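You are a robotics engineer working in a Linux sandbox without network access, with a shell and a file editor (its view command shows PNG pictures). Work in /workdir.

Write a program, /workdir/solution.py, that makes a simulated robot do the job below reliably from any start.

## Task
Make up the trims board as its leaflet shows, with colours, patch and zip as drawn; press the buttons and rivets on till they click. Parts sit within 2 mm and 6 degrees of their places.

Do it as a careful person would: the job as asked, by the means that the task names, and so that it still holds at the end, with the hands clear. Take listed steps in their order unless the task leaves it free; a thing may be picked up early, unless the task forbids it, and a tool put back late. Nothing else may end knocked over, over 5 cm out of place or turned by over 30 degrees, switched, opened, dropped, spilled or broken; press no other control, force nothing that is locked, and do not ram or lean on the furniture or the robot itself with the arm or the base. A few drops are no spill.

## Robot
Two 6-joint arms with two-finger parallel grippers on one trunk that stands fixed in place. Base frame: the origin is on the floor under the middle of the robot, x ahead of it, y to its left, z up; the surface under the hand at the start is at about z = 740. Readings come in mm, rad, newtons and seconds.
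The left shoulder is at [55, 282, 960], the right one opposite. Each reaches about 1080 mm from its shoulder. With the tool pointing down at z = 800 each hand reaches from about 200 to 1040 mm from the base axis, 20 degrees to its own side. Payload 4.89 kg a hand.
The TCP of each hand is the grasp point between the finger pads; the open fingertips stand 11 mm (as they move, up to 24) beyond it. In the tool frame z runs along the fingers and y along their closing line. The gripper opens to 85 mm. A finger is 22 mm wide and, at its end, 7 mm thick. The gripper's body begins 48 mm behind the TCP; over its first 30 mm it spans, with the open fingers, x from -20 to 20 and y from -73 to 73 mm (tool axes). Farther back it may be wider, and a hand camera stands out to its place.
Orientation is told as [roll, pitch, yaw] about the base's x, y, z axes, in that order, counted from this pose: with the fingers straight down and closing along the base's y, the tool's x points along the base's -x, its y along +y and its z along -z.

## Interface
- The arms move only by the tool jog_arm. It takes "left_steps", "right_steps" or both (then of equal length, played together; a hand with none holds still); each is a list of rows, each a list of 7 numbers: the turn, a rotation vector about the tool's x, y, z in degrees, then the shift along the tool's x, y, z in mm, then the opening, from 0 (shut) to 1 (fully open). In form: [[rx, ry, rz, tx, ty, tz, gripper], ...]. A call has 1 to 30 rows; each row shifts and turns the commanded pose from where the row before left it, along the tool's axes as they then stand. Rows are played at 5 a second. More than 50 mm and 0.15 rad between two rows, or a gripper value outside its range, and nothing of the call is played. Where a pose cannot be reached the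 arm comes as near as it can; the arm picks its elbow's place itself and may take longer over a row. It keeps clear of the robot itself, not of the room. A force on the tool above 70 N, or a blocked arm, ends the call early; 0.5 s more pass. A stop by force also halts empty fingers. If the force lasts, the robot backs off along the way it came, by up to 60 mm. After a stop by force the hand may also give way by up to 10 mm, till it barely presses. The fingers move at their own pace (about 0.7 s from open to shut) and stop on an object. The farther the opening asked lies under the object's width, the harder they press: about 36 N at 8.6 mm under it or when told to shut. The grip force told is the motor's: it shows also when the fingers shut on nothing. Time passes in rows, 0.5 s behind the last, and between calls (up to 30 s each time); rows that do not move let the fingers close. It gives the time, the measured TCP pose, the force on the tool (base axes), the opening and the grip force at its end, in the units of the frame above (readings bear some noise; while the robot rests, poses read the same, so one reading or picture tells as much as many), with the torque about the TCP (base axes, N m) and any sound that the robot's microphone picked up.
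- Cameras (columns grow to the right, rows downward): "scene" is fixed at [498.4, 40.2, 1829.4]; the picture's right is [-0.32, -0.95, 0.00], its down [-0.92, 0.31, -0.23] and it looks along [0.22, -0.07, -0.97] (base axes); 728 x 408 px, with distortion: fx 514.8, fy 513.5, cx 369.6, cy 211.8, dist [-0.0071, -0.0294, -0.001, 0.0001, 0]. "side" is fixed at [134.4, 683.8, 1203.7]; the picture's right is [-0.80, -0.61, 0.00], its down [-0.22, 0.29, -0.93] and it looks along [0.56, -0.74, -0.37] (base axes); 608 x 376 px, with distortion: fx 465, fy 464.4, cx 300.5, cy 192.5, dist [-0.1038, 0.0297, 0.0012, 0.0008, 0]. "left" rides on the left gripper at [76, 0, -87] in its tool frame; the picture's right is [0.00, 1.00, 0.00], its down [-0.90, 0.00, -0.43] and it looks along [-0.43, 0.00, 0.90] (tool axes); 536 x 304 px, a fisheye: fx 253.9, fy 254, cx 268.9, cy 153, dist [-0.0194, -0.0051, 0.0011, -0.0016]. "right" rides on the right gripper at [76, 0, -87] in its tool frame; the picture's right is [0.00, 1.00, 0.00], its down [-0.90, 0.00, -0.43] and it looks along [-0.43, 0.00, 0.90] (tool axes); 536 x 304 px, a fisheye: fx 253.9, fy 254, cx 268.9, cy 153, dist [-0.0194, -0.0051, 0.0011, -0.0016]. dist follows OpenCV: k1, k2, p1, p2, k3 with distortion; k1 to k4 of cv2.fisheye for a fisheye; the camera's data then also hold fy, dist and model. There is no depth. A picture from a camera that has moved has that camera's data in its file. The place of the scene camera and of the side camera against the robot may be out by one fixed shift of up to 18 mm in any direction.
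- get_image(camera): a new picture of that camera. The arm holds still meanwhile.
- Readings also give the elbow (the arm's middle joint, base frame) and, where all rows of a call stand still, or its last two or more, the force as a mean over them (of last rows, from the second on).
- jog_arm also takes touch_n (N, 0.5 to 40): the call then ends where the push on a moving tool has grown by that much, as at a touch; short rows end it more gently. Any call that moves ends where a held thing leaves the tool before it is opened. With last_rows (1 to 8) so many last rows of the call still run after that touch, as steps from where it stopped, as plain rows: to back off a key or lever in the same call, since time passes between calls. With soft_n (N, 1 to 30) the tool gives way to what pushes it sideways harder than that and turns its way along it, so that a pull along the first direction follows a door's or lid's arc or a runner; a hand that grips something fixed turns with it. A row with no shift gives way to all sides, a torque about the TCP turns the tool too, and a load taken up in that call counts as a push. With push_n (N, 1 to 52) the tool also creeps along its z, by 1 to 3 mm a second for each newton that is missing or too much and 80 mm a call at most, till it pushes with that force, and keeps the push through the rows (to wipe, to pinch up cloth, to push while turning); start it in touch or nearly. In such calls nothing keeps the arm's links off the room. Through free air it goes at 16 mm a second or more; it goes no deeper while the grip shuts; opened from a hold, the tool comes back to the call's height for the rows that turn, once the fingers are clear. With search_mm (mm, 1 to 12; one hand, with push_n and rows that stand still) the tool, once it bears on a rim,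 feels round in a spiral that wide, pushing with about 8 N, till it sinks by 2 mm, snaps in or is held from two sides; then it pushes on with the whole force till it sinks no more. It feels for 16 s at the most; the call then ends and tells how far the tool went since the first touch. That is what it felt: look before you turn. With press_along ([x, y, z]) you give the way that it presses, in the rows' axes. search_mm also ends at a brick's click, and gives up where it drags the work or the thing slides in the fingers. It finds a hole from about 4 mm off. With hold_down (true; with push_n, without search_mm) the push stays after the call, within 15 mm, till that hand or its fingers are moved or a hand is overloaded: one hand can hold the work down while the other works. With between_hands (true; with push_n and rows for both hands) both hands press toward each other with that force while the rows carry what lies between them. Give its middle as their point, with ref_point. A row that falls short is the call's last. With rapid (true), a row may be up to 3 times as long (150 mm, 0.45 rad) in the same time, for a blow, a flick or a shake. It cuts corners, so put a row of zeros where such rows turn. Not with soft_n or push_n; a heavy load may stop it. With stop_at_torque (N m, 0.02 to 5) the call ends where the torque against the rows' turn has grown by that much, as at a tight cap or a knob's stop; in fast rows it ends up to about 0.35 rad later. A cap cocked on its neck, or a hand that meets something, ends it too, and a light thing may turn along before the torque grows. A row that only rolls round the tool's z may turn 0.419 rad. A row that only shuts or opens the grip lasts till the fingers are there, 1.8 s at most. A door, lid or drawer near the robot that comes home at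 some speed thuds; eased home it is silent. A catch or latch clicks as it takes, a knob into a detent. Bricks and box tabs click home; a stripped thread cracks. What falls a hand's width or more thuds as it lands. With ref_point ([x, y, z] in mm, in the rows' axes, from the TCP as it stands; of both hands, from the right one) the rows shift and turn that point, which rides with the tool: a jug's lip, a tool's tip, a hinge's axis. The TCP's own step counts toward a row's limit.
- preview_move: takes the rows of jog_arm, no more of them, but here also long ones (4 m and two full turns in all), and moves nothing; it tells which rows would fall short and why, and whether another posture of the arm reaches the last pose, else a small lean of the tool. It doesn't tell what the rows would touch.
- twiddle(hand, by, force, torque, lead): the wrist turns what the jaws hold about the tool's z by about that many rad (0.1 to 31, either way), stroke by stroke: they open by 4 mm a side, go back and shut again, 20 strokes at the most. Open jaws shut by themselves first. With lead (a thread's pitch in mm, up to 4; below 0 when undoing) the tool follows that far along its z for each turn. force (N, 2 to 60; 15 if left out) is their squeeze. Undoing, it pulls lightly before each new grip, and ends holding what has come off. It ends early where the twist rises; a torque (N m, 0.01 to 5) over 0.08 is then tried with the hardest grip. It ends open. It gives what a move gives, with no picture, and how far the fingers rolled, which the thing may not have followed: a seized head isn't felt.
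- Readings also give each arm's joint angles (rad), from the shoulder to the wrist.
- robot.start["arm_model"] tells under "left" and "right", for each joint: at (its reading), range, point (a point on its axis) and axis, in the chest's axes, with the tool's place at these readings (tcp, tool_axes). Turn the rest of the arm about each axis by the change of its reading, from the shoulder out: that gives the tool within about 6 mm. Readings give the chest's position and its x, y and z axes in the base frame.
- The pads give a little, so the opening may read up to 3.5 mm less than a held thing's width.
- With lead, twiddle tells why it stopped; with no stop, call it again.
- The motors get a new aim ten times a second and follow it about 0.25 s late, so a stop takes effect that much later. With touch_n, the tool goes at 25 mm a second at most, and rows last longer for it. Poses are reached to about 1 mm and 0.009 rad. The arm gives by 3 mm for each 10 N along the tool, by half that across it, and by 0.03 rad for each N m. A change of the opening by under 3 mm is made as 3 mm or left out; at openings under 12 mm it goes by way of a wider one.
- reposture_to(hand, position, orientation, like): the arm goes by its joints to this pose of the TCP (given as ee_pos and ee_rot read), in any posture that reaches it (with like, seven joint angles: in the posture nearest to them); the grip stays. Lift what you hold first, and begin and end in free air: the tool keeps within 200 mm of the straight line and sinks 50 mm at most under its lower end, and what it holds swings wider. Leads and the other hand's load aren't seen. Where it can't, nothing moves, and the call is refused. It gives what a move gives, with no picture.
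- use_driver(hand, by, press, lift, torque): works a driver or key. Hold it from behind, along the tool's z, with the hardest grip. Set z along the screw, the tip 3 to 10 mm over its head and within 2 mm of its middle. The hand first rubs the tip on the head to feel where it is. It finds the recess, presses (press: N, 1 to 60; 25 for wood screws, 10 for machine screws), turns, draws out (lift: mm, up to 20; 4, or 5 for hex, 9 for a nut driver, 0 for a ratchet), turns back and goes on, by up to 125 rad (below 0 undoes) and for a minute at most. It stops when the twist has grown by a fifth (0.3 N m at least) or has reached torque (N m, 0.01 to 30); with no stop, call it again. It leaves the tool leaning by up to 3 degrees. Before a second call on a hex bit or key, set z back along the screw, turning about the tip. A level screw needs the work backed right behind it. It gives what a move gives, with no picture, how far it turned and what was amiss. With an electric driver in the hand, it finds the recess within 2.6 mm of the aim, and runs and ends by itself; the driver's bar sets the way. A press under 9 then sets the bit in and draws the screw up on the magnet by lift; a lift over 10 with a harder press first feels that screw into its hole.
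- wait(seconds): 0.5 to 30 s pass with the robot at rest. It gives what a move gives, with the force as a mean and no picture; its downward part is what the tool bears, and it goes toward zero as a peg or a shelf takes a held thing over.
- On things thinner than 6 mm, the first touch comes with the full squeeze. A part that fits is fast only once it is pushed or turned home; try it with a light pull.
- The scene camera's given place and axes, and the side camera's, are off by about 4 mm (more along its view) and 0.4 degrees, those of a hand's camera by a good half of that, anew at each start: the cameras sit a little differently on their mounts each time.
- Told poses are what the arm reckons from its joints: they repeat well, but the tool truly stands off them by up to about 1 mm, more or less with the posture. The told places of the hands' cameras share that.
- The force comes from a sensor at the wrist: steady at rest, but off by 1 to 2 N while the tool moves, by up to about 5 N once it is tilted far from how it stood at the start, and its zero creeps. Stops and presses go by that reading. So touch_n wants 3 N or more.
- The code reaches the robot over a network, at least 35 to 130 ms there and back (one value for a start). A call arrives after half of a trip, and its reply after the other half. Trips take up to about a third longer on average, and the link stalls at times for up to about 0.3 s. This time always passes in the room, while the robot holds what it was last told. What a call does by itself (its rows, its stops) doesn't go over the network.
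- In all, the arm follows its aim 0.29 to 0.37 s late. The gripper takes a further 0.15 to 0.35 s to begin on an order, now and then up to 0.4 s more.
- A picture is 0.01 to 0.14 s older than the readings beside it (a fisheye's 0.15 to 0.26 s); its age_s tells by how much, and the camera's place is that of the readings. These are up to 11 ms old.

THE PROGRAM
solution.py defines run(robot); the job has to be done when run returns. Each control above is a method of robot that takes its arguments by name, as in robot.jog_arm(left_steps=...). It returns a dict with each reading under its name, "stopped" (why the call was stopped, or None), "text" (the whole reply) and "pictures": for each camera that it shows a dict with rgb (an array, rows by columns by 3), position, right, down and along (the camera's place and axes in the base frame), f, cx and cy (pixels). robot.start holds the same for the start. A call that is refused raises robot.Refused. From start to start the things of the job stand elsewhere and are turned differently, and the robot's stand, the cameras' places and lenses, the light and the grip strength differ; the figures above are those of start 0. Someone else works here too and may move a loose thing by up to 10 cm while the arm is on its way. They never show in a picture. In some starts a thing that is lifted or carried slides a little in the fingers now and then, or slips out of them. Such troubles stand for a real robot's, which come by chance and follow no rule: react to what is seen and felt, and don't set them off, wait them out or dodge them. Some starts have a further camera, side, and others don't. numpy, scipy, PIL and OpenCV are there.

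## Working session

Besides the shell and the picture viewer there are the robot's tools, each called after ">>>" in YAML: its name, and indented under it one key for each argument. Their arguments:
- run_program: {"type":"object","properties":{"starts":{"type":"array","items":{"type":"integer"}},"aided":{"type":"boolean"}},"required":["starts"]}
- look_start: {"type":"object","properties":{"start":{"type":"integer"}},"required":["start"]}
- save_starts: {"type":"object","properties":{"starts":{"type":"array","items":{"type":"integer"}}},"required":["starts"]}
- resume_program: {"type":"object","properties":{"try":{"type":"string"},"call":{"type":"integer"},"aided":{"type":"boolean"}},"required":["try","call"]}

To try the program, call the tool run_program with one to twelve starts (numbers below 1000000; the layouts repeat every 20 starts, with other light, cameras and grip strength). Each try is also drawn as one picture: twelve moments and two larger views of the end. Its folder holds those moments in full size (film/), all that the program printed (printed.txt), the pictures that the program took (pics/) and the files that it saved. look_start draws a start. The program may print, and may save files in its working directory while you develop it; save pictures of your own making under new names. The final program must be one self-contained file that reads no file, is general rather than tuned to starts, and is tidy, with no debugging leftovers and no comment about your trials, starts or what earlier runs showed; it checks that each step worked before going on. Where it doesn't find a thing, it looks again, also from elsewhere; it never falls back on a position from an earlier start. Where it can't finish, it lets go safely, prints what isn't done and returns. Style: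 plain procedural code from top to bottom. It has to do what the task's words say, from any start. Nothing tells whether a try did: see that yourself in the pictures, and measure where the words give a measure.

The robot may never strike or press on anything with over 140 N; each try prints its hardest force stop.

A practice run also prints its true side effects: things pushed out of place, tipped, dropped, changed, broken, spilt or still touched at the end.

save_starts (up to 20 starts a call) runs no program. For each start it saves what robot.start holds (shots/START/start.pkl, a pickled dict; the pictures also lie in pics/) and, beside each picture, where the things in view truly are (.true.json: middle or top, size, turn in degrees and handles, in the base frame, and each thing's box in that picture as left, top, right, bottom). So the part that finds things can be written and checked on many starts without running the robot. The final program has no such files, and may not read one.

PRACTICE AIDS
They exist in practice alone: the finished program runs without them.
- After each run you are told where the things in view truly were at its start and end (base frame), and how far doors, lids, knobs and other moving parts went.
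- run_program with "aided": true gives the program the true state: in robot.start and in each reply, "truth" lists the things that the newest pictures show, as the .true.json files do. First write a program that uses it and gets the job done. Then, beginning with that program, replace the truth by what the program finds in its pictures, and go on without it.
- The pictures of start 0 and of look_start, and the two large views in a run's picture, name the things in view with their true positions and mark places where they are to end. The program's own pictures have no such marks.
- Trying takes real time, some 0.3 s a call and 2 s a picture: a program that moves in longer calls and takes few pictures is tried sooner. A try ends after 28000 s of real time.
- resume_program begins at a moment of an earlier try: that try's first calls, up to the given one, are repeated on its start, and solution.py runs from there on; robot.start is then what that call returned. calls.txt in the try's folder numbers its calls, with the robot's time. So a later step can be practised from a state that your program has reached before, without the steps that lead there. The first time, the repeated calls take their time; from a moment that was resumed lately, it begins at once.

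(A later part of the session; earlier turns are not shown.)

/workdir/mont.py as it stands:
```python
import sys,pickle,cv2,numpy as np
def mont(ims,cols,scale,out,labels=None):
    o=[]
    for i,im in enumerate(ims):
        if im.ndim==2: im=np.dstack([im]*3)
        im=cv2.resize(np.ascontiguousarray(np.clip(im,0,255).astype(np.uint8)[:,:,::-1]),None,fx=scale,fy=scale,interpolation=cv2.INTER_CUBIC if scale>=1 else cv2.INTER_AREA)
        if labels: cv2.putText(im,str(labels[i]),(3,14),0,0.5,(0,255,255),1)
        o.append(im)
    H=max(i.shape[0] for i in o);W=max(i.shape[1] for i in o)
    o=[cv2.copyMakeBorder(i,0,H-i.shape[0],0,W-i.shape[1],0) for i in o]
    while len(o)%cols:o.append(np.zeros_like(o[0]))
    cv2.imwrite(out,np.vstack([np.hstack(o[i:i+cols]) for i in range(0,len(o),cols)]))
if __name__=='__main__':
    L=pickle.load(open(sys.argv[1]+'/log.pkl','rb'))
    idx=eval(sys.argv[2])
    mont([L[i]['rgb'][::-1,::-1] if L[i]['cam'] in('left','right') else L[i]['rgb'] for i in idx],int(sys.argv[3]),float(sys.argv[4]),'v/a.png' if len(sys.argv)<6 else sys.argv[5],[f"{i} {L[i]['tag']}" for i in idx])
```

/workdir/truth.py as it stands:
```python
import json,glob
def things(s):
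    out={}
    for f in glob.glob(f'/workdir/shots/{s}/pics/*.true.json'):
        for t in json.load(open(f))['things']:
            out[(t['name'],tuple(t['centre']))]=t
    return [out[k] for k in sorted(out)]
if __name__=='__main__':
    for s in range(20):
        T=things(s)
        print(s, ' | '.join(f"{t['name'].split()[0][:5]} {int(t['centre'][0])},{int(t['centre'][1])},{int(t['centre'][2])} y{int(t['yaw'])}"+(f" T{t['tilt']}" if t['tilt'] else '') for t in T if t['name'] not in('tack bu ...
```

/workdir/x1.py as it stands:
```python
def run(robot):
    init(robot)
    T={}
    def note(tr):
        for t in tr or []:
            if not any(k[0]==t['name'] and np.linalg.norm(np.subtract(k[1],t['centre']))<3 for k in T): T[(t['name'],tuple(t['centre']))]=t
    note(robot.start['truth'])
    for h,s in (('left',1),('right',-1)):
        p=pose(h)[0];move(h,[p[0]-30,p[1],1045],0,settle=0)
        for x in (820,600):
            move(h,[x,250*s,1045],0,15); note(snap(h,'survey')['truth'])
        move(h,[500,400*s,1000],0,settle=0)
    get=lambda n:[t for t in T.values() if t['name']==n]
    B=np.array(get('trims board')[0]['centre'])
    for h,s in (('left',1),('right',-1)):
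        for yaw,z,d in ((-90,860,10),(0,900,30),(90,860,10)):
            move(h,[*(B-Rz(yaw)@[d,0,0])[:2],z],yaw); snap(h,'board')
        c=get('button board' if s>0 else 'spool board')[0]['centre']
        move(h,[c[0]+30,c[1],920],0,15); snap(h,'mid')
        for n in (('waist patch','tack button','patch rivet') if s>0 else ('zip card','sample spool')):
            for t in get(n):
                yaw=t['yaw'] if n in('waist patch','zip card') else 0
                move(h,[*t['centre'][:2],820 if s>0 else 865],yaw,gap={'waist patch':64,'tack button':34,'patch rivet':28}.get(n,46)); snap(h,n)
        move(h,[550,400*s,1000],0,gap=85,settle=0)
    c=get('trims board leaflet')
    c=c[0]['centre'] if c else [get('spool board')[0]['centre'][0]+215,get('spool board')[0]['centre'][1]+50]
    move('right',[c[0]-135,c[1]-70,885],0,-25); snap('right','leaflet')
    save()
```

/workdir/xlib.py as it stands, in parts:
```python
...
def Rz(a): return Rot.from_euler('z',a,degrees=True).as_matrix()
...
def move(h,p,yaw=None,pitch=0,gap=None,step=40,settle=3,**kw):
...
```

>>> run_program:
  starts: [20,21,22,23,24,25,26,27,28,29]
  aided: true

```text
start 20: the program ran to its end; ended at 88 s after 54 calls; force stops 0; side effects: none; picture: runs/008_start20/film.png
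truly, at the start (base frame, mm): trims board middle [654.0, -29.0, 761.0], turned 92.0 degrees; sample spool middle [778.0, -370.0, 775.0], turned 149.0 degrees; sample spool middle [671.0, -209.0, 775.0], turned 98.0 degrees; sample spool middle [639.0, -368.0, 755.0], turned 90.0 degrees; waist patch middle [676.0, 242.0, 758.0], turned -106.0 degrees; zip card middle [723.0, -291.0, 761.0], turned -86.0 degrees; tack button middle [774.0, 240.0, 761.0], turned -106.0 degrees; tack button middle [801.0, 337.0, 761.0], turned -106.0 degrees; tack button middle [761.0, 192.0, 761.0], turned -106.0 degrees; tack button middle [788.0, 288.0, 761.0], turned -106.0 degrees; patch rivet middle [710.0, 362.0, 759.0], turned -106.0 degrees; patch rivet middle [698.0, 319.0, 759.0], turned -106.0 degrees; spool board middle [768.0, -288.0, 750.0], turned -86.0 degrees; button board middle [728.0, 279.0, 749.0], turned -106.0 degrees; trims board leaflet middle [1005.0, -255.0, 873.0], turned -88.0 degrees
truly, at the end (base frame, mm): trims board middle [654.0, -29.0, 761.0], turned 92.0 degrees; sample spool middle [778.0, -370.0, 775.0], turned 149.0 degrees; sample spool middle [671.0, -209.0, 775.0], turned 98.0 degrees; sample spool middle [639.0, -368.0, 755.0], turned 90.0 degrees; waist patch middle [676.0, 242.0, 758.0], turned -106.0 degrees; zip card middle [723.0, -291.0, 761.0], turned -86.0 degrees; tack button middle [774.0, 240.0, 761.0], turned -106.0 degrees; tack button middle [801.0, 337.0, 761.0], turned -106.0 degrees; tack button middle [761.0, 192.0, 761.0], turned -106.0 degrees; tack button middle [788.0, 288.0, 761.0], turned -106.0 degrees; patch rivet middle [710.0, 362.0, 759.0], turned -106.0 degrees; patch rivet middle [698.0, 319.0, 759.0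], turned -106.0 degrees; trims board leaflet middle [1005.0, -255.0, 873.0], turned -88.0 degrees; spool board middle [768.0, -288.0, 750.0], turned -86.0 degrees; button board middle [728.0, 279.0, 749.0], turned -106.0 degrees; topstitch cone middle [1210.0, -295.0, 798.0], turned -90.0 degrees

start 21: the program crashed; ended at 62 s after 48 calls; force stops 1, the hardest at 99 N; side effects: none; picture: runs/008_start21/film.png
truly, at the start (base frame, mm): trims board middle [800.0, -133.0, 761.0], turned 152.0 degrees; sample spool middle [899.0, -493.0, 775.0], turned 139.0 degrees; sample spool middle [941.0, -368.0, 775.0], turned 141.0 degrees; sample spool middle [782.0, -450.0, 775.0], turned 46.0 degrees; waist patch middle [831.0, 107.0, 758.0], turned -91.0 degrees; zip card middle [832.0, -412.0, 761.0], turned -88.0 degrees; tack button middle [926.0, 130.0, 761.0], turned -91.0 degrees; tack button middle [928.0, 230.0, 761.0], turned -91.0 degrees; tack button middle [925.0, 80.0, 761.0], turned -91.0 degrees; tack button middle [927.0, 180.0, 761.0], turned -91.0 degrees; patch rivet middle [833.0, 232.0, 759.0], turned -91.0 degrees; patch rivet middle [832.0, 187.0, 759.0], turned -91.0 degrees; spool board middle [877.0, -411.0, 750.0], turned -88.0 degrees; button board middle [872.0, 156.0, 749.0], turned -91.0 degrees; trims board leaflet middle [1112.0, -355.0, 873.0], turned -91.0 degrees
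truly, at the end (base frame, mm): trims board middle [800.0, -133.0, 761.0], turned 152.0 degrees; sample spool middle [899.0, -493.0, 775.0], turned 139.0 degrees; sample spool middle [941.0, -368.0, 775.0], turned 141.0 degrees; sample spool middle [782.0, -450.0, 775.0], turned 46.0 degrees; waist patch middle [831.0, 107.0, 758.0], turned -91.0 degrees; zip card middle [832.0, -412.0, 761.0], turned -88.0 degrees; tack button middle [926.0, 130.0, 761.0], turned -91.0 degrees; tack button middle [928.0, 230.0, 761.0], turned -91.0 degrees; tack button middle [925.0, 80.0, 761.0], turned -91.0 degrees; tack button middle [927.0, 180.0, 761.0], turned -91.0 degrees; patch rivet middle [833.0, 232.0, 759.0], turned -91.0 degrees; patch rivet middle [832.0, 187.0, 759.0], turned -91.0 degrees; spool board middle [877.0, -411.0, 750.0], turned -88.0 degrees; trims board leaflet middle [1112.0, -355.0, 873.0], turned -91.0 degrees; button board middle [872.0, 156.0, 749.0], turned -91.0 degrees
       ['left hand out of reach, approached as far as the arm can: row 6 (row 6: joint 3 at its end (1 is at the should']
       ['left hand out of reach, approached as far as the arm can: row 1 (row 1: joint 3 at its end (1 is at the should']
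       ['left hand out of reach, approached as far as the arm can: row 1 (row 1: joint 3 at its end (1 is at the should']
       ['left hand out of reach, approached as far as the arm can: row 1 (row 1: joint 3 at its end (1 is at the should']
       ['right hand out of reach, approached as far as the arm can: row 7 (row 7: the arm would meet the other arm; sho']
       ['right hand out of reach, approached as far as the arm can: row 1 (row 1: the arm would meet the other arm; sho']
       ['right hand out of reach, approached as far as the arm can: row 1 (row 1: the arm would meet the other arm; sho']
       ['stopped in row 4 (left hand): the force on the tool passed its limit at 99 N (the readings are from after the ']
Traceback (most recent call last):
  File "solution.py", line 66, in run
    move(h,[*t['centre'][:2],820 if s>0 else 865],yaw,gap={'waist patch':64,'tack button':34,'patch rivet':28}.get(n,46)); snap(h,n)
    ~~~~^^^^^^^^^^^^^^^^^^^^^^^^^^^^^^^^^^^^^^^^^^^^^^^^^^^^^^^^^^^^^^^^^^^^^^^^^^^^^^^^^^^^^^^^^^^^^^^^^^^^^^^^^^^^^^^^^
  File "solution.py", line 28, in move
    r=upd(S['robot'].jog_arm(**{h+'_steps':rows[i:i+30]},**kw))
          ~~~~~~~~~~~~~~~~~~^^^^^^^^^^^^^^^^^^^^^^^^^^^^^^^^^^
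Refused: row 1 steps farther than a row can; nothing moved

start 22: the program ran to its end; ended at 88 s after 54 calls; force stops 0; side effects: none; picture: runs/008_start22/film.png
truly, at the start (base frame, mm): trims board middle [674.0, 48.0, 761.0], turned -14.0 degrees; sample spool middle [810.0, -290.0, 775.0], turned 129.0 degrees; sample spool middle [773.0, -125.0, 775.0], turned 150.0 degrees; sample spool middle [720.0, -200.0, 775.0], turned 107.0 degrees; waist patch middle [653.0, 336.0, 758.0], turned -107.0 degrees; zip card middle [665.0, -210.0, 761.0], turned -82.0 degrees; tack button middle [751.0, 332.0, 761.0], turned -107.0 degrees; tack button middle [781.0, 427.0, 761.0], turned -107.0 degrees; tack button middle [736.0, 284.0, 761.0], turned -107.0 degrees; tack button middle [766.0, 380.0, 761.0], turned -107.0 degrees; patch rivet middle [690.0, 456.0, 759.0], turned -107.0 degrees; patch rivet middle [677.0, 413.0, 759.0], turned -107.0 degrees; spool board middle [710.0, -204.0, 750.0], turned -82.0 degrees; button board middle [706.0, 372.0, 749.0], turned -107.0 degrees; trims board leaflet middle [954.0, -145.0, 873.0], turned -90.0 degrees; tension bar leaflet middle [954.0, 295.0, 873.0], turned -90.0 degrees
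truly, at the end (base frame, mm): trims board middle [674.0, 48.0, 761.0], turned -14.0 degrees; sample spool middle [810.0, -290.0, 775.0], turned 129.0 degrees; sample spool middle [773.0, -125.0, 775.0], turned 150.0 degrees; sample spool middle [720.0, -200.0, 775.0], turned 107.0 degrees; waist patch middle [653.0, 336.0, 758.0], turned -107.0 degrees; zip card middle [665.0, -210.0, 761.0], turned -82.0 degrees; tack button middle [751.0, 332.0, 761.0], turned -107.0 degrees; tack button middle [781.0, 427.0, 761.0], turned -107.0 degrees; tack button middle [736.0, 284.0, 761.0], turned -107.0 degrees; tack button middle [766.0, 380.0, 761.0], turned -107.0 degrees; patch rivet middle [690.0, 456.0, 759.0], turned -107.0 degrees; patch rivet middle [677.0, 413.0, 759.0], turned -107.0 degrees; trims board leaflet middle [954.0, -145.0, 873.0], turned -90.0 degrees; spool board middle [710.0, -204.0, 750.0], turned -82.0 degrees; button board middle [706.0, 372.0, 749.0], turned -107.0 degrees; topstitch cone middle [1160.0, -195.0, 798.0], turned -90.0 degrees

start 23: the program ran to its end; ended at 86 s after 54 calls; force stops 0; side effects: none; picture: runs/008_start23/film.png
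truly, at the start (base frame, mm): trims board middle [690.0, -95.0, 761.0], turned 3.0 degrees; sample spool middle [843.0, -272.0, 755.0], turned -34.0 degrees; sample spool middle [864.0, -375.0, 775.0], turned 53.0 degrees; sample spool middle [829.0, -449.0, 775.0], turned 122.0 degrees; waist patch middle [749.0, 85.0, 758.0], turned -79.0 degrees; zip card middle [723.0, -359.0, 761.0], turned -128.0 degrees; tack button middle [837.0, 129.0, 761.0], turned -79.0 degrees; tack button middle [817.0, 227.0, 761.0], turned -79.0 degrees; tack button middle [847.0, 80.0, 761.0], turned -79.0 degrees; tack button middle [827.0, 178.0, 761.0], turned -79.0 degrees; patch rivet middle [724.0, 208.0, 759.0], turned -79.0 degrees; patch rivet middle [733.0, 164.0, 759.0], turned -79.0 degrees; spool board middle [759.0, -387.0, 750.0], turned -128.0 degrees; button board middle [778.0, 142.0, 749.0], turned -79.0 degrees
truly, at the end (base frame, mm): trims board middle [690.0, -95.0, 761.0], turned 3.0 degrees; sample spool middle [843.0, -272.0, 755.0], turned -34.0 degrees; sample spool middle [864.0, -375.0, 775.0], turned 53.0 degrees; sample spool middle [829.0, -449.0, 775.0], turned 122.0 degrees; waist patch middle [749.0, 85.0, 758.0], turned -79.0 degrees; zip card middle [723.0, -359.0, 761.0], turned -128.0 degrees; tack button middle [837.0, 129.0, 761.0], turned -79.0 degrees; tack button middle [817.0, 227.0, 761.0], turned -79.0 degrees; tack button middle [847.0, 80.0, 761.0], turned -79.0 degrees; tack button middle [827.0, 178.0, 761.0], turned -79.0 degrees; patch rivet middle [724.0, 208.0, 759.0], turned -79.0 degrees; patch rivet middle [733.0, 164.0, 759.0], turned -79.0 degrees; trims board leaflet middle [1054.0, -345.0, 873.0], turned -90.0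 degrees; spool board middle [759.0, -387.0, 750.0], turned -128.0 degrees; topstitch cone middle [1260.0, -395.0, 798.0], turned -90.0 degrees; topstitch cone middle [1260.0, -500.0, 798.0], turned -90.0 degrees

start 24: the program ran to its end; ended at 85 s after 54 calls; force stops 0; side effects: none; picture: runs/008_start24/film.png
truly, at the start (base frame, mm): trims board middle [757.0, 44.0, 761.0], turned 11.0 degrees; sample spool middle [859.0, -335.0, 775.0], turned -160.0 degrees; sample spool middle [781.0, -308.0, 775.0], turned -167.0 degrees; sample spool middle [719.0, -161.0, 775.0], turned 58.0 degrees; waist patch middle [785.0, 229.0, 758.0], turned -86.0 degrees; zip card middle [755.0, -217.0, 761.0], turned -106.0 degrees; tack button middle [878.0, 261.0, 761.0], turned -86.0 degrees; tack button middle [871.0, 360.0, 761.0], turned -86.0 degrees; tack button middle [882.0, 211.0, 761.0], turned -86.0 degrees; tack button middle [875.0, 310.0, 761.0], turned -86.0 degrees; patch rivet middle [776.0, 353.0, 759.0], turned -86.0 degrees; patch rivet middle [780.0, 308.0, 759.0], turned -86.0 degrees; spool board middle [798.0, -230.0, 750.0], turned -106.0 degrees; button board middle [822.0, 281.0, 749.0], turned -86.0 degrees
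truly, at the end (base frame, mm): trims board middle [757.0, 44.0, 761.0], turned 11.0 degrees; sample spool middle [859.0, -335.0, 775.0], turned -160.0 degrees; sample spool middle [781.0, -308.0, 775.0], turned -167.0 degrees; sample spool middle [719.0, -161.0, 775.0], turned 58.0 degrees; waist patch middle [785.0, 229.0, 758.0], turned -86.0 degrees; zip card middle [755.0, -217.0, 761.0], turned -106.0 degrees; tack button middle [878.0, 261.0, 761.0], turned -86.0 degrees; tack button middle [871.0, 360.0, 761.0], turned -86.0 degrees; tack button middle [882.0, 211.0, 761.0], turned -86.0 degrees; tack button middle [875.0, 310.0, 761.0], turned -86.0 degrees; patch rivet middle [776.0, 353.0, 759.0], turned -86.0 degrees; patch rivet middle [780.0, 308.0, 759.0], turned -86.0 degrees; trims board leaflet middle [1054.0, -195.0, 873.0], turned -90.0 degrees; spool board middle [798.0, -230.0, 750.0], turned -106.0 degrees; topstitch cone middle [1260.0, -245.0, 798.0], turned -90.0 degrees; topstitch cone middle [1260.0, -350.0, 798.0], turned -90.0 degrees

start 25: the program ran to its end; ended at 85 s after 54 calls; force stops 0; side effects: none; picture: runs/008_start25/film.png
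truly, at the start (base frame, mm): trims board middle [760.0, -32.0, 761.0], turned -151.0 degrees; sample spool middle [862.0, -345.0, 775.0], turned -91.0 degrees; sample spool middle [914.0, -242.0, 775.0], turned -93.0 degrees; sample spool middle [911.0, -307.0, 775.0], turned -93.0 degrees; waist patch middle [817.0, 190.0, 758.0], turned -92.0 degrees; zip card middle [816.0, -302.0, 761.0], turned -93.0 degrees; tack button middle [913.0, 212.0, 761.0], turned -92.0 degrees; tack button middle [916.0, 312.0, 761.0], turned -92.0 degrees; tack button middle [912.0, 163.0, 761.0], turned -92.0 degrees; tack button middle [914.0, 262.0, 761.0], turned -92.0 degrees; patch rivet middle [821.0, 315.0, 759.0], turned -92.0 degrees; patch rivet middle [820.0, 270.0, 759.0], turned -92.0 degrees; button board middle [859.0, 239.0, 749.0], turned -92.0 degrees; spool board middle [861.0, -304.0, 750.0], turned -93.0 degrees
truly, at the end (base frame, mm): trims board middle [760.0, -32.0, 761.0], turned -151.0 degrees; sample spool middle [862.0, -345.0, 775.0], turned -91.0 degrees; sample spool middle [914.0, -242.0, 775.0], turned -93.0 degrees; sample spool middle [911.0, -307.0, 775.0], turned -93.0 degrees; waist patch middle [817.0, 190.0, 758.0], turned -92.0 degrees; zip card middle [816.0, -302.0, 761.0], turned -93.0 degrees; tack button middle [913.0, 212.0, 761.0], turned -92.0 degrees; tack button middle [916.0, 312.0, 761.0], turned -92.0 degrees; tack button middle [912.0, 163.0, 761.0], turned -92.0 degrees; tack button middle [914.0, 262.0, 761.0], turned -92.0 degrees; patch rivet middle [821.0, 315.0, 759.0], turned -92.0 degrees; patch rivet middle [820.0, 270.0, 759.0], turned -92.0 degrees; trims board leaflet middle [1098.0, -244.0, 873.0],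 turned -90.0 degrees; spool board middle [861.0, -304.0, 750.0], turned -93.0 degrees; topstitch cone middle [1310.0, -295.0, 798.0], turned -90.0 degrees; topstitch cone middle [1310.0, -400.0, 798.0], turned -90.0 degrees
       ['left hand out of reach, approached as far as the arm can: row 13 (row 13: joint 3 at its end (1 is at the shou']
       ['right hand out of reach, approached as far as the arm can: row 13 (row 13: joint 3 at its end (1 is at the sho']

start 26: the program ran to its end; ended at 87 s after 54 calls; force stops 0; side effects: none; picture: runs/008_start26/film.png
truly, at the start (base frame, mm): trims board middle [755.0, 71.0, 761.0], turned 7.0 degrees; sample spool middle [884.0, -246.0, 775.0], turned 4.0 degrees; sample spool middle [800.0, -153.0, 775.0], turned -55.0 degrees; sample spool middle [807.0, -235.0, 775.0], turned -115.0 degrees; waist patch middle [786.0, 326.0, 758.0], turned -82.0 degrees; zip card middle [752.0, -233.0, 761.0], turned -69.0 degrees; tack button middle [877.0, 364.0, 761.0], turned -82.0 degrees; tack button middle [863.0, 463.0, 761.0], turned -82.0 degrees; tack button middle [884.0, 314.0, 761.0], turned -82.0 degrees; tack button middle [870.0, 413.0, 761.0], turned -82.0 degrees; patch rivet middle [769.0, 449.0, 759.0], turned -82.0 degrees; patch rivet middle [775.0, 405.0, 759.0], turned -82.0 degrees; button board middle [819.0, 381.0, 749.0], turned -82.0 degrees; spool board middle [794.0, -217.0, 750.0], turned -69.0 degrees
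truly, at the end (base frame, mm): trims board middle [755.0, 71.0, 761.0], turned 7.0 degrees; sample spool middle [884.0, -246.0, 775.0], turned 4.0 degrees; sample spool middle [800.0, -153.0, 775.0], turned -55.0 degrees; sample spool middle [807.0, -235.0, 775.0], turned -115.0 degrees; waist patch middle [786.0, 326.0, 758.0], turned -82.0 degrees; zip card middle [752.0, -233.0, 761.0], turned -69.0 degrees; tack button middle [877.0, 364.0, 761.0], turned -82.0 degrees; tack button middle [863.0, 463.0, 761.0], turned -82.0 degrees; tack button middle [884.0, 314.0, 761.0], turned -82.0 degrees; tack button middle [870.0, 413.0, 761.0], turned -82.0 degrees; patch rivet middle [769.0, 449.0, 759.0], turned -82.0 degrees; patch rivet middle [775.0, 405.0, 759.0], turned -82.0 degrees; trims board leaflet middle [1054.0, -145.0, 873.0], turned -90.0 degrees; spool board middle [794.0, -217.0, 750.0], turned -69.0 degrees; topstitch cone middle [1260.0, -195.0, 798.0], turned -90.0 degrees; topstitch cone middle [1260.0, -300.0, 798.0], turned -90.0 degrees

start 27: the program ran to its end; ended at 86 s after 54 calls; force stops 0; side effects: none; picture: runs/008_start27/film.png
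truly, at the start (base frame, mm): trims board middle [708.0, -64.0, 761.0], turned -13.0 degrees; sample spool middle [865.0, -492.0, 755.0], turned 4.0 degrees; sample spool middle [871.0, -369.0, 775.0], turned -176.0 degrees; sample spool middle [760.0, -218.0, 755.0], turned 166.0 degrees; waist patch middle [778.0, 138.0, 758.0], turned -94.0 degrees; zip card middle [785.0, -350.0, 761.0], turned -90.0 degrees; tack button middle [875.0, 156.0, 761.0], turned -94.0 degrees; tack button middle [882.0, 256.0, 761.0], turned -94.0 degrees; tack button middle [871.0, 106.0, 761.0], turned -94.0 degrees; tack button middle [878.0, 206.0, 761.0], turned -94.0 degrees; patch rivet middle [787.0, 262.0, 759.0], turned -94.0 degrees; patch rivet middle [784.0, 218.0, 759.0], turned -94.0 degrees; spool board middle [830.0, -350.0, 750.0], turned -90.0 degrees; button board middle [821.0, 185.0, 749.0], turned -94.0 degrees; trims board leaflet middle [1048.0, -319.0, 873.0], turned -92.0 degrees; tension bar leaflet middle [1054.0, 145.0, 873.0], turned -90.0 degrees
truly, at the end (base frame, mm): trims board middle [708.0, -64.0, 761.0], turned -13.0 degrees; sample spool middle [865.0, -492.0, 755.0], turned 4.0 degrees; sample spool middle [871.0, -369.0, 775.0], turned -176.0 degrees; sample spool middle [760.0, -218.0, 755.0], turned 166.0 degrees; waist patch middle [778.0, 138.0, 758.0], turned -94.0 degrees; zip card middle [785.0, -350.0, 761.0], turned -90.0 degrees; tack button middle [875.0, 156.0, 761.0], turned -94.0 degrees; tack button middle [882.0, 256.0, 761.0], turned -94.0 degrees; tack button middle [871.0, 106.0, 761.0], turned -94.0 degrees; tack button middle [878.0, 206.0, 761.0], turned -94.0 degrees; patch rivet middle [787.0, 262.0, 759.0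], turned -94.0 degrees; patch rivet middle [784.0, 218.0, 759.0], turned -94.0 degrees; trims board leaflet middle [1048.0, -319.0, 873.0], turned -92.0 degrees; spool board middle [830.0, -350.0, 750.0], turned -90.0 degrees; topstitch cone middle [1260.0, -345.0, 798.0], turned -90.0 degrees; topstitch cone middle [1260.0, -450.0, 798.0], turned -90.0 degrees

start 28: the program ran to its end; ended at 85 s after 54 calls; force stops 0; side effects: none; picture: runs/008_start28/film.png
truly, at the start (base frame, mm): trims board middle [721.0, -77.0, 761.0], turned 171.0 degrees; sample spool middle [861.0, -444.0, 775.0], turned 104.0 degrees; sample spool middle [918.0, -287.0, 767.0], turned 48.0 degrees; sample spool middle [809.0, -422.0, 775.0], turned 111.0 degrees; waist patch middle [793.0, 113.0, 758.0], turned -83.0 degrees; zip card middle [762.0, -438.0, 761.0], turned -83.0 degrees; tack button middle [885.0, 148.0, 761.0], turned -83.0 degrees; tack button middle [874.0, 248.0, 761.0], turned -83.0 degrees; tack button middle [891.0, 99.0, 761.0], turned -83.0 degrees; tack button middle [879.0, 198.0, 761.0], turned -83.0 degrees; patch rivet middle [779.0, 237.0, 759.0], turned -83.0 degrees; patch rivet middle [784.0, 192.0, 759.0], turned -83.0 degrees; button board middle [827.0, 167.0, 749.0], turned -83.0 degrees; spool board middle [806.0, -432.0, 750.0], turned -83.0 degrees
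truly, at the end (base frame, mm): trims board middle [721.0, -77.0, 761.0], turned 171.0 degrees; sample spool middle [861.0, -444.0, 775.0], turned 104.0 degrees; sample spool middle [918.0, -287.0, 767.0], turned 48.0 degrees; sample spool middle [809.0, -422.0, 775.0], turned 111.0 degrees; waist patch middle [793.0, 113.0, 758.0], turned -83.0 degrees; zip card middle [762.0, -438.0, 761.0], turned -83.0 degrees; tack button middle [885.0, 148.0, 761.0], turned -83.0 degrees; tack button middle [874.0, 248.0, 761.0], turned -83.0 degrees; tack button middle [891.0, 99.0, 761.0], turned -83.0 degrees; tack button middle [879.0, 198.0, 761.0], turned -83.0 degrees; patch rivet middle [779.0, 237.0, 759.0], turned -83.0 degrees; patch rivet middle [784.0, 192.0, 759.0], turned -83.0 degrees; trims board leaflet middle [1054.0, -345.0, 873.0], turned -90.0 degrees; spool board middle [806.0, -432.0, 750.0], turned -83.0 degrees; topstitch cone middle [1260.0, -395.0, 798.0], turned -90.0 degrees; topstitch cone middle [1260.0, -500.0, 798.0], turned -90.0 degrees

start 29: the program ran to its end; ended at 86 s after 54 calls; force stops 0; side effects: none; picture: runs/008_start29/film.png
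truly, at the start (base frame, mm): trims board middle [693.0, -137.0, 761.0], turned -95.0 degrees; sample spool middle [635.0, -442.0, 755.0], turned 88.0 degrees; sample spool middle [831.0, -362.0, 775.0], turned -93.0 degrees; sample spool middle [689.0, -338.0, 775.0], turned 107.0 degrees; waist patch middle [729.0, 84.0, 758.0], turned -80.0 degrees; zip card middle [732.0, -421.0, 761.0], turned -93.0 degrees; tack button middle [818.0, 125.0, 761.0], turned -80.0 degrees; tack button middle [800.0, 223.0, 761.0], turned -80.0 degrees; tack button middle [827.0, 76.0, 761.0], turned -80.0 degrees; tack button middle [809.0, 174.0, 761.0], turned -80.0 degrees; patch rivet middle [707.0, 207.0, 759.0], turned -80.0 degrees; patch rivet middle [715.0, 162.0, 759.0], turned -80.0 degrees; spool board middle [777.0, -424.0, 750.0], turned -93.0 degrees; button board middle [759.0, 140.0, 749.0], turned -80.0 degrees; trims board leaflet middle [1006.0, -358.0, 873.0], turned -88.0 degrees
truly, at the end (base frame, mm): trims board middle [693.0, -137.0, 761.0], turned -95.0 degrees; sample spool middle [635.0, -442.0, 755.0], turned 88.0 degrees; sample spool middle [831.0, -362.0, 775.0], turned -93.0 degrees; sample spool middle [689.0, -338.0, 775.0], turned 107.0 degrees; waist patch middle [729.0, 84.0, 758.0], turned -80.0 degrees; zip card middle [732.0, -421.0, 761.0], turned -93.0 degrees; tack button middle [818.0, 125.0, 761.0], turned -80.0 degrees; tack button middle [800.0, 223.0, 761.0], turned -80.0 degrees; tack button middle [827.0, 76.0, 761.0], turned -80.0 degrees; tack button middle [809.0, 174.0, 761.0], turned -80.0 degrees; patch rivet middle [707.0, 207.0, 759.0], turned -80.0 degrees; patch rivet middle [715.0, 162.0, 759.0], turned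 -80.0 degrees; trims board leaflet middle [1006.0, -358.0, 873.0], turned -88.0 degrees; spool board middle [777.0, -424.0, 750.0], turned -93.0 degrees; topstitch cone middle [1210.0, -395.0, 798.0], turned -90.0 degrees; topstitch cone middle [1210.0, -500.0, 798.0], turned -90.0 degrees
```

```bash
df -h /workdir | tail -1
```

```text
/dev/vda        252G  1.9G   80G   3% /
```

```bash
cd /workdir; cat > t.py <<'E'
from truth import *
from vis import *
for s in range(20):
    T=things(s);g=lambda n:[t for t in T if t['name']==n];b=g('trims board')[0]
    on=lambda x,y:(np.array(b['centre'])+Rz(np.radians(b['yaw']))@[x,y,0])[:2]
    rl=lambda p:int(np.hypot(p[0]-60,p[1]-420));rr=lambda p:int(np.hypot(p[0]-60,p[1]+420))
    f=lambda ps,a,c:' '.join(f'{a(p)}/{c(p)}' for p in ps if a(p)>885)
    print(s,'| pickL',f([t['centre'] for t in g('tack button')+g('patch rivet')+g('waist patch')],rl,rr),'| patch',f([on(87,-45)],rl,rr),'| riv',f([on(61,-45),on(113,-45)],rl,rr),'| but',f([on(x,-58) for x in(-105,-63,-21,21)],rl,rr),'| pickR',f([t['centre'] for t in g('zip card')+g('sample spool')],rr,rl),'| zip',f([on(-40,-2)],rr,rl),'| pegs',f([on(x,57) for x in(-98,-40,18)],rr,rl),end=' ')
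    z=g('zip card')[0];print('| near zip',[tuple(q[:2].astype(int).tolist()) for t in g('sample spool') for q in [(np.array(t['centre'])-z['centre'])@Rz(np.radians(z['yaw']))] if abs(q[0])<70 and abs(q[1])<85])
E
python3 t.py
python3 - <<'E'
s=open('/workdir/x1.py').read()
s=s.replace("def run(robot):","""def near(h,p,R=880):
    b=np.array([60,420 if h=='left' else -420]);d=np.array(p[:2])-b
    return [*(b+d*min(1,R/np.linalg.norm(d))),p[2]]
def run(robot):""").replace("move(h,[*(B-Rz(yaw)@[d,0,0])[:2],z],yaw)","move(h,near(h,[*(B-Rz(yaw)@[d,0,0])[:2],z]),yaw)").replace("move(h,[*t['centre'][:2],820 if s>0 else 865],yaw","move(h,near(h,[*t['centre'][:2],820 if s>0 else 865],900),yaw").replace("move(h,[c[0]+30,c[1],920],0,15)","move(h,near(h,[c[0]-25,c[1],900]),0)").replace("for x in (820,600)","for x in (760,540)").replace("1045],0,15)","1045],0,0)")
open('/workdir/x1.py','w').write(s)
E
cat xlib.py x1.py > solution.py
```

```text
0 | pickL  | patch  | riv  | but  | pickR  | zip  | pegs  | near zip []
1 | pickL 929/999 913/1025 899/1054 888/1084 | patch  | riv  | but 1021/907 979/878 937/851 895/825 | pickR  | zip  | pegs  | near zip [(36, -51)]
2 | pickL  | patch  | riv  | but  | pickR  | zip  | pegs  | near zip [(-2, 55)]
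3 | pickL  | patch 908/773 | riv 889/748 928/798 | but  | pickR  | zip  | pegs  | near zip []
4 | pickL  | patch 887/903 | riv 908/928 | but  | pickR  | zip  | pegs  | near zip [(-43, -50)]
5 | pickL 889/1032 | patch  | riv  | but  | pickR  | zip  | pegs 900/931 | near zip [(40, 48)]
6 | pickL  | patch  | riv 897/933 | but  | pickR  | zip  | pegs 894/763 | near zip [(-57, 73), (21, 50)]
7 | pickL  | patch 906/779 | riv 930/801 | but  | pickR  | zip  | pegs  | near zip []
8 | pickL 890/979 | patch  | riv  | but 898/863 | pickR  | zip  | pegs  | near zip [(-10, 48)]
9 | pickL  | patch  | riv  | but  | pickR  | zip  | pegs  | near zip []
10 | pickL  | patch  | riv  | but  | pickR  | zip  | pegs  | near zip [(-69, 60)]
11 | pickL  | patch  | riv  | but  | pickR  | zip  | pegs 890/790 | near zip []
12 | pickL  | patch  | riv  | but 966/851 945/868 925/887 907/908 | pickR  | zip  | pegs  | near zip [(2, -47)]
13 | pickL  | patch  | riv  | but  | pickR  | zip  | pegs  | near zip []
14 | pickL  | patch  | riv  | but  | pickR  | zip  | pegs  | near zip []
15 | pickL  | patch  | riv  | but 898/874 | pickR  | zip  | pegs  | near zip []
16 | pickL  | patch  | riv  | but  | pickR  | zip  | pegs  | near zip [(-9, 55)]
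17 | pickL  | patch  | riv  | but  | pickR 940/1036 | zip 908/867 | pegs 949/949 893/906 | near zip []
18 | pickL  | patch  | riv  | but  | pickR  | zip  | pegs  | near zip []
19 | pickL  | patch  | riv  | but  | pickR  | zip  | pegs  | near zip []
```

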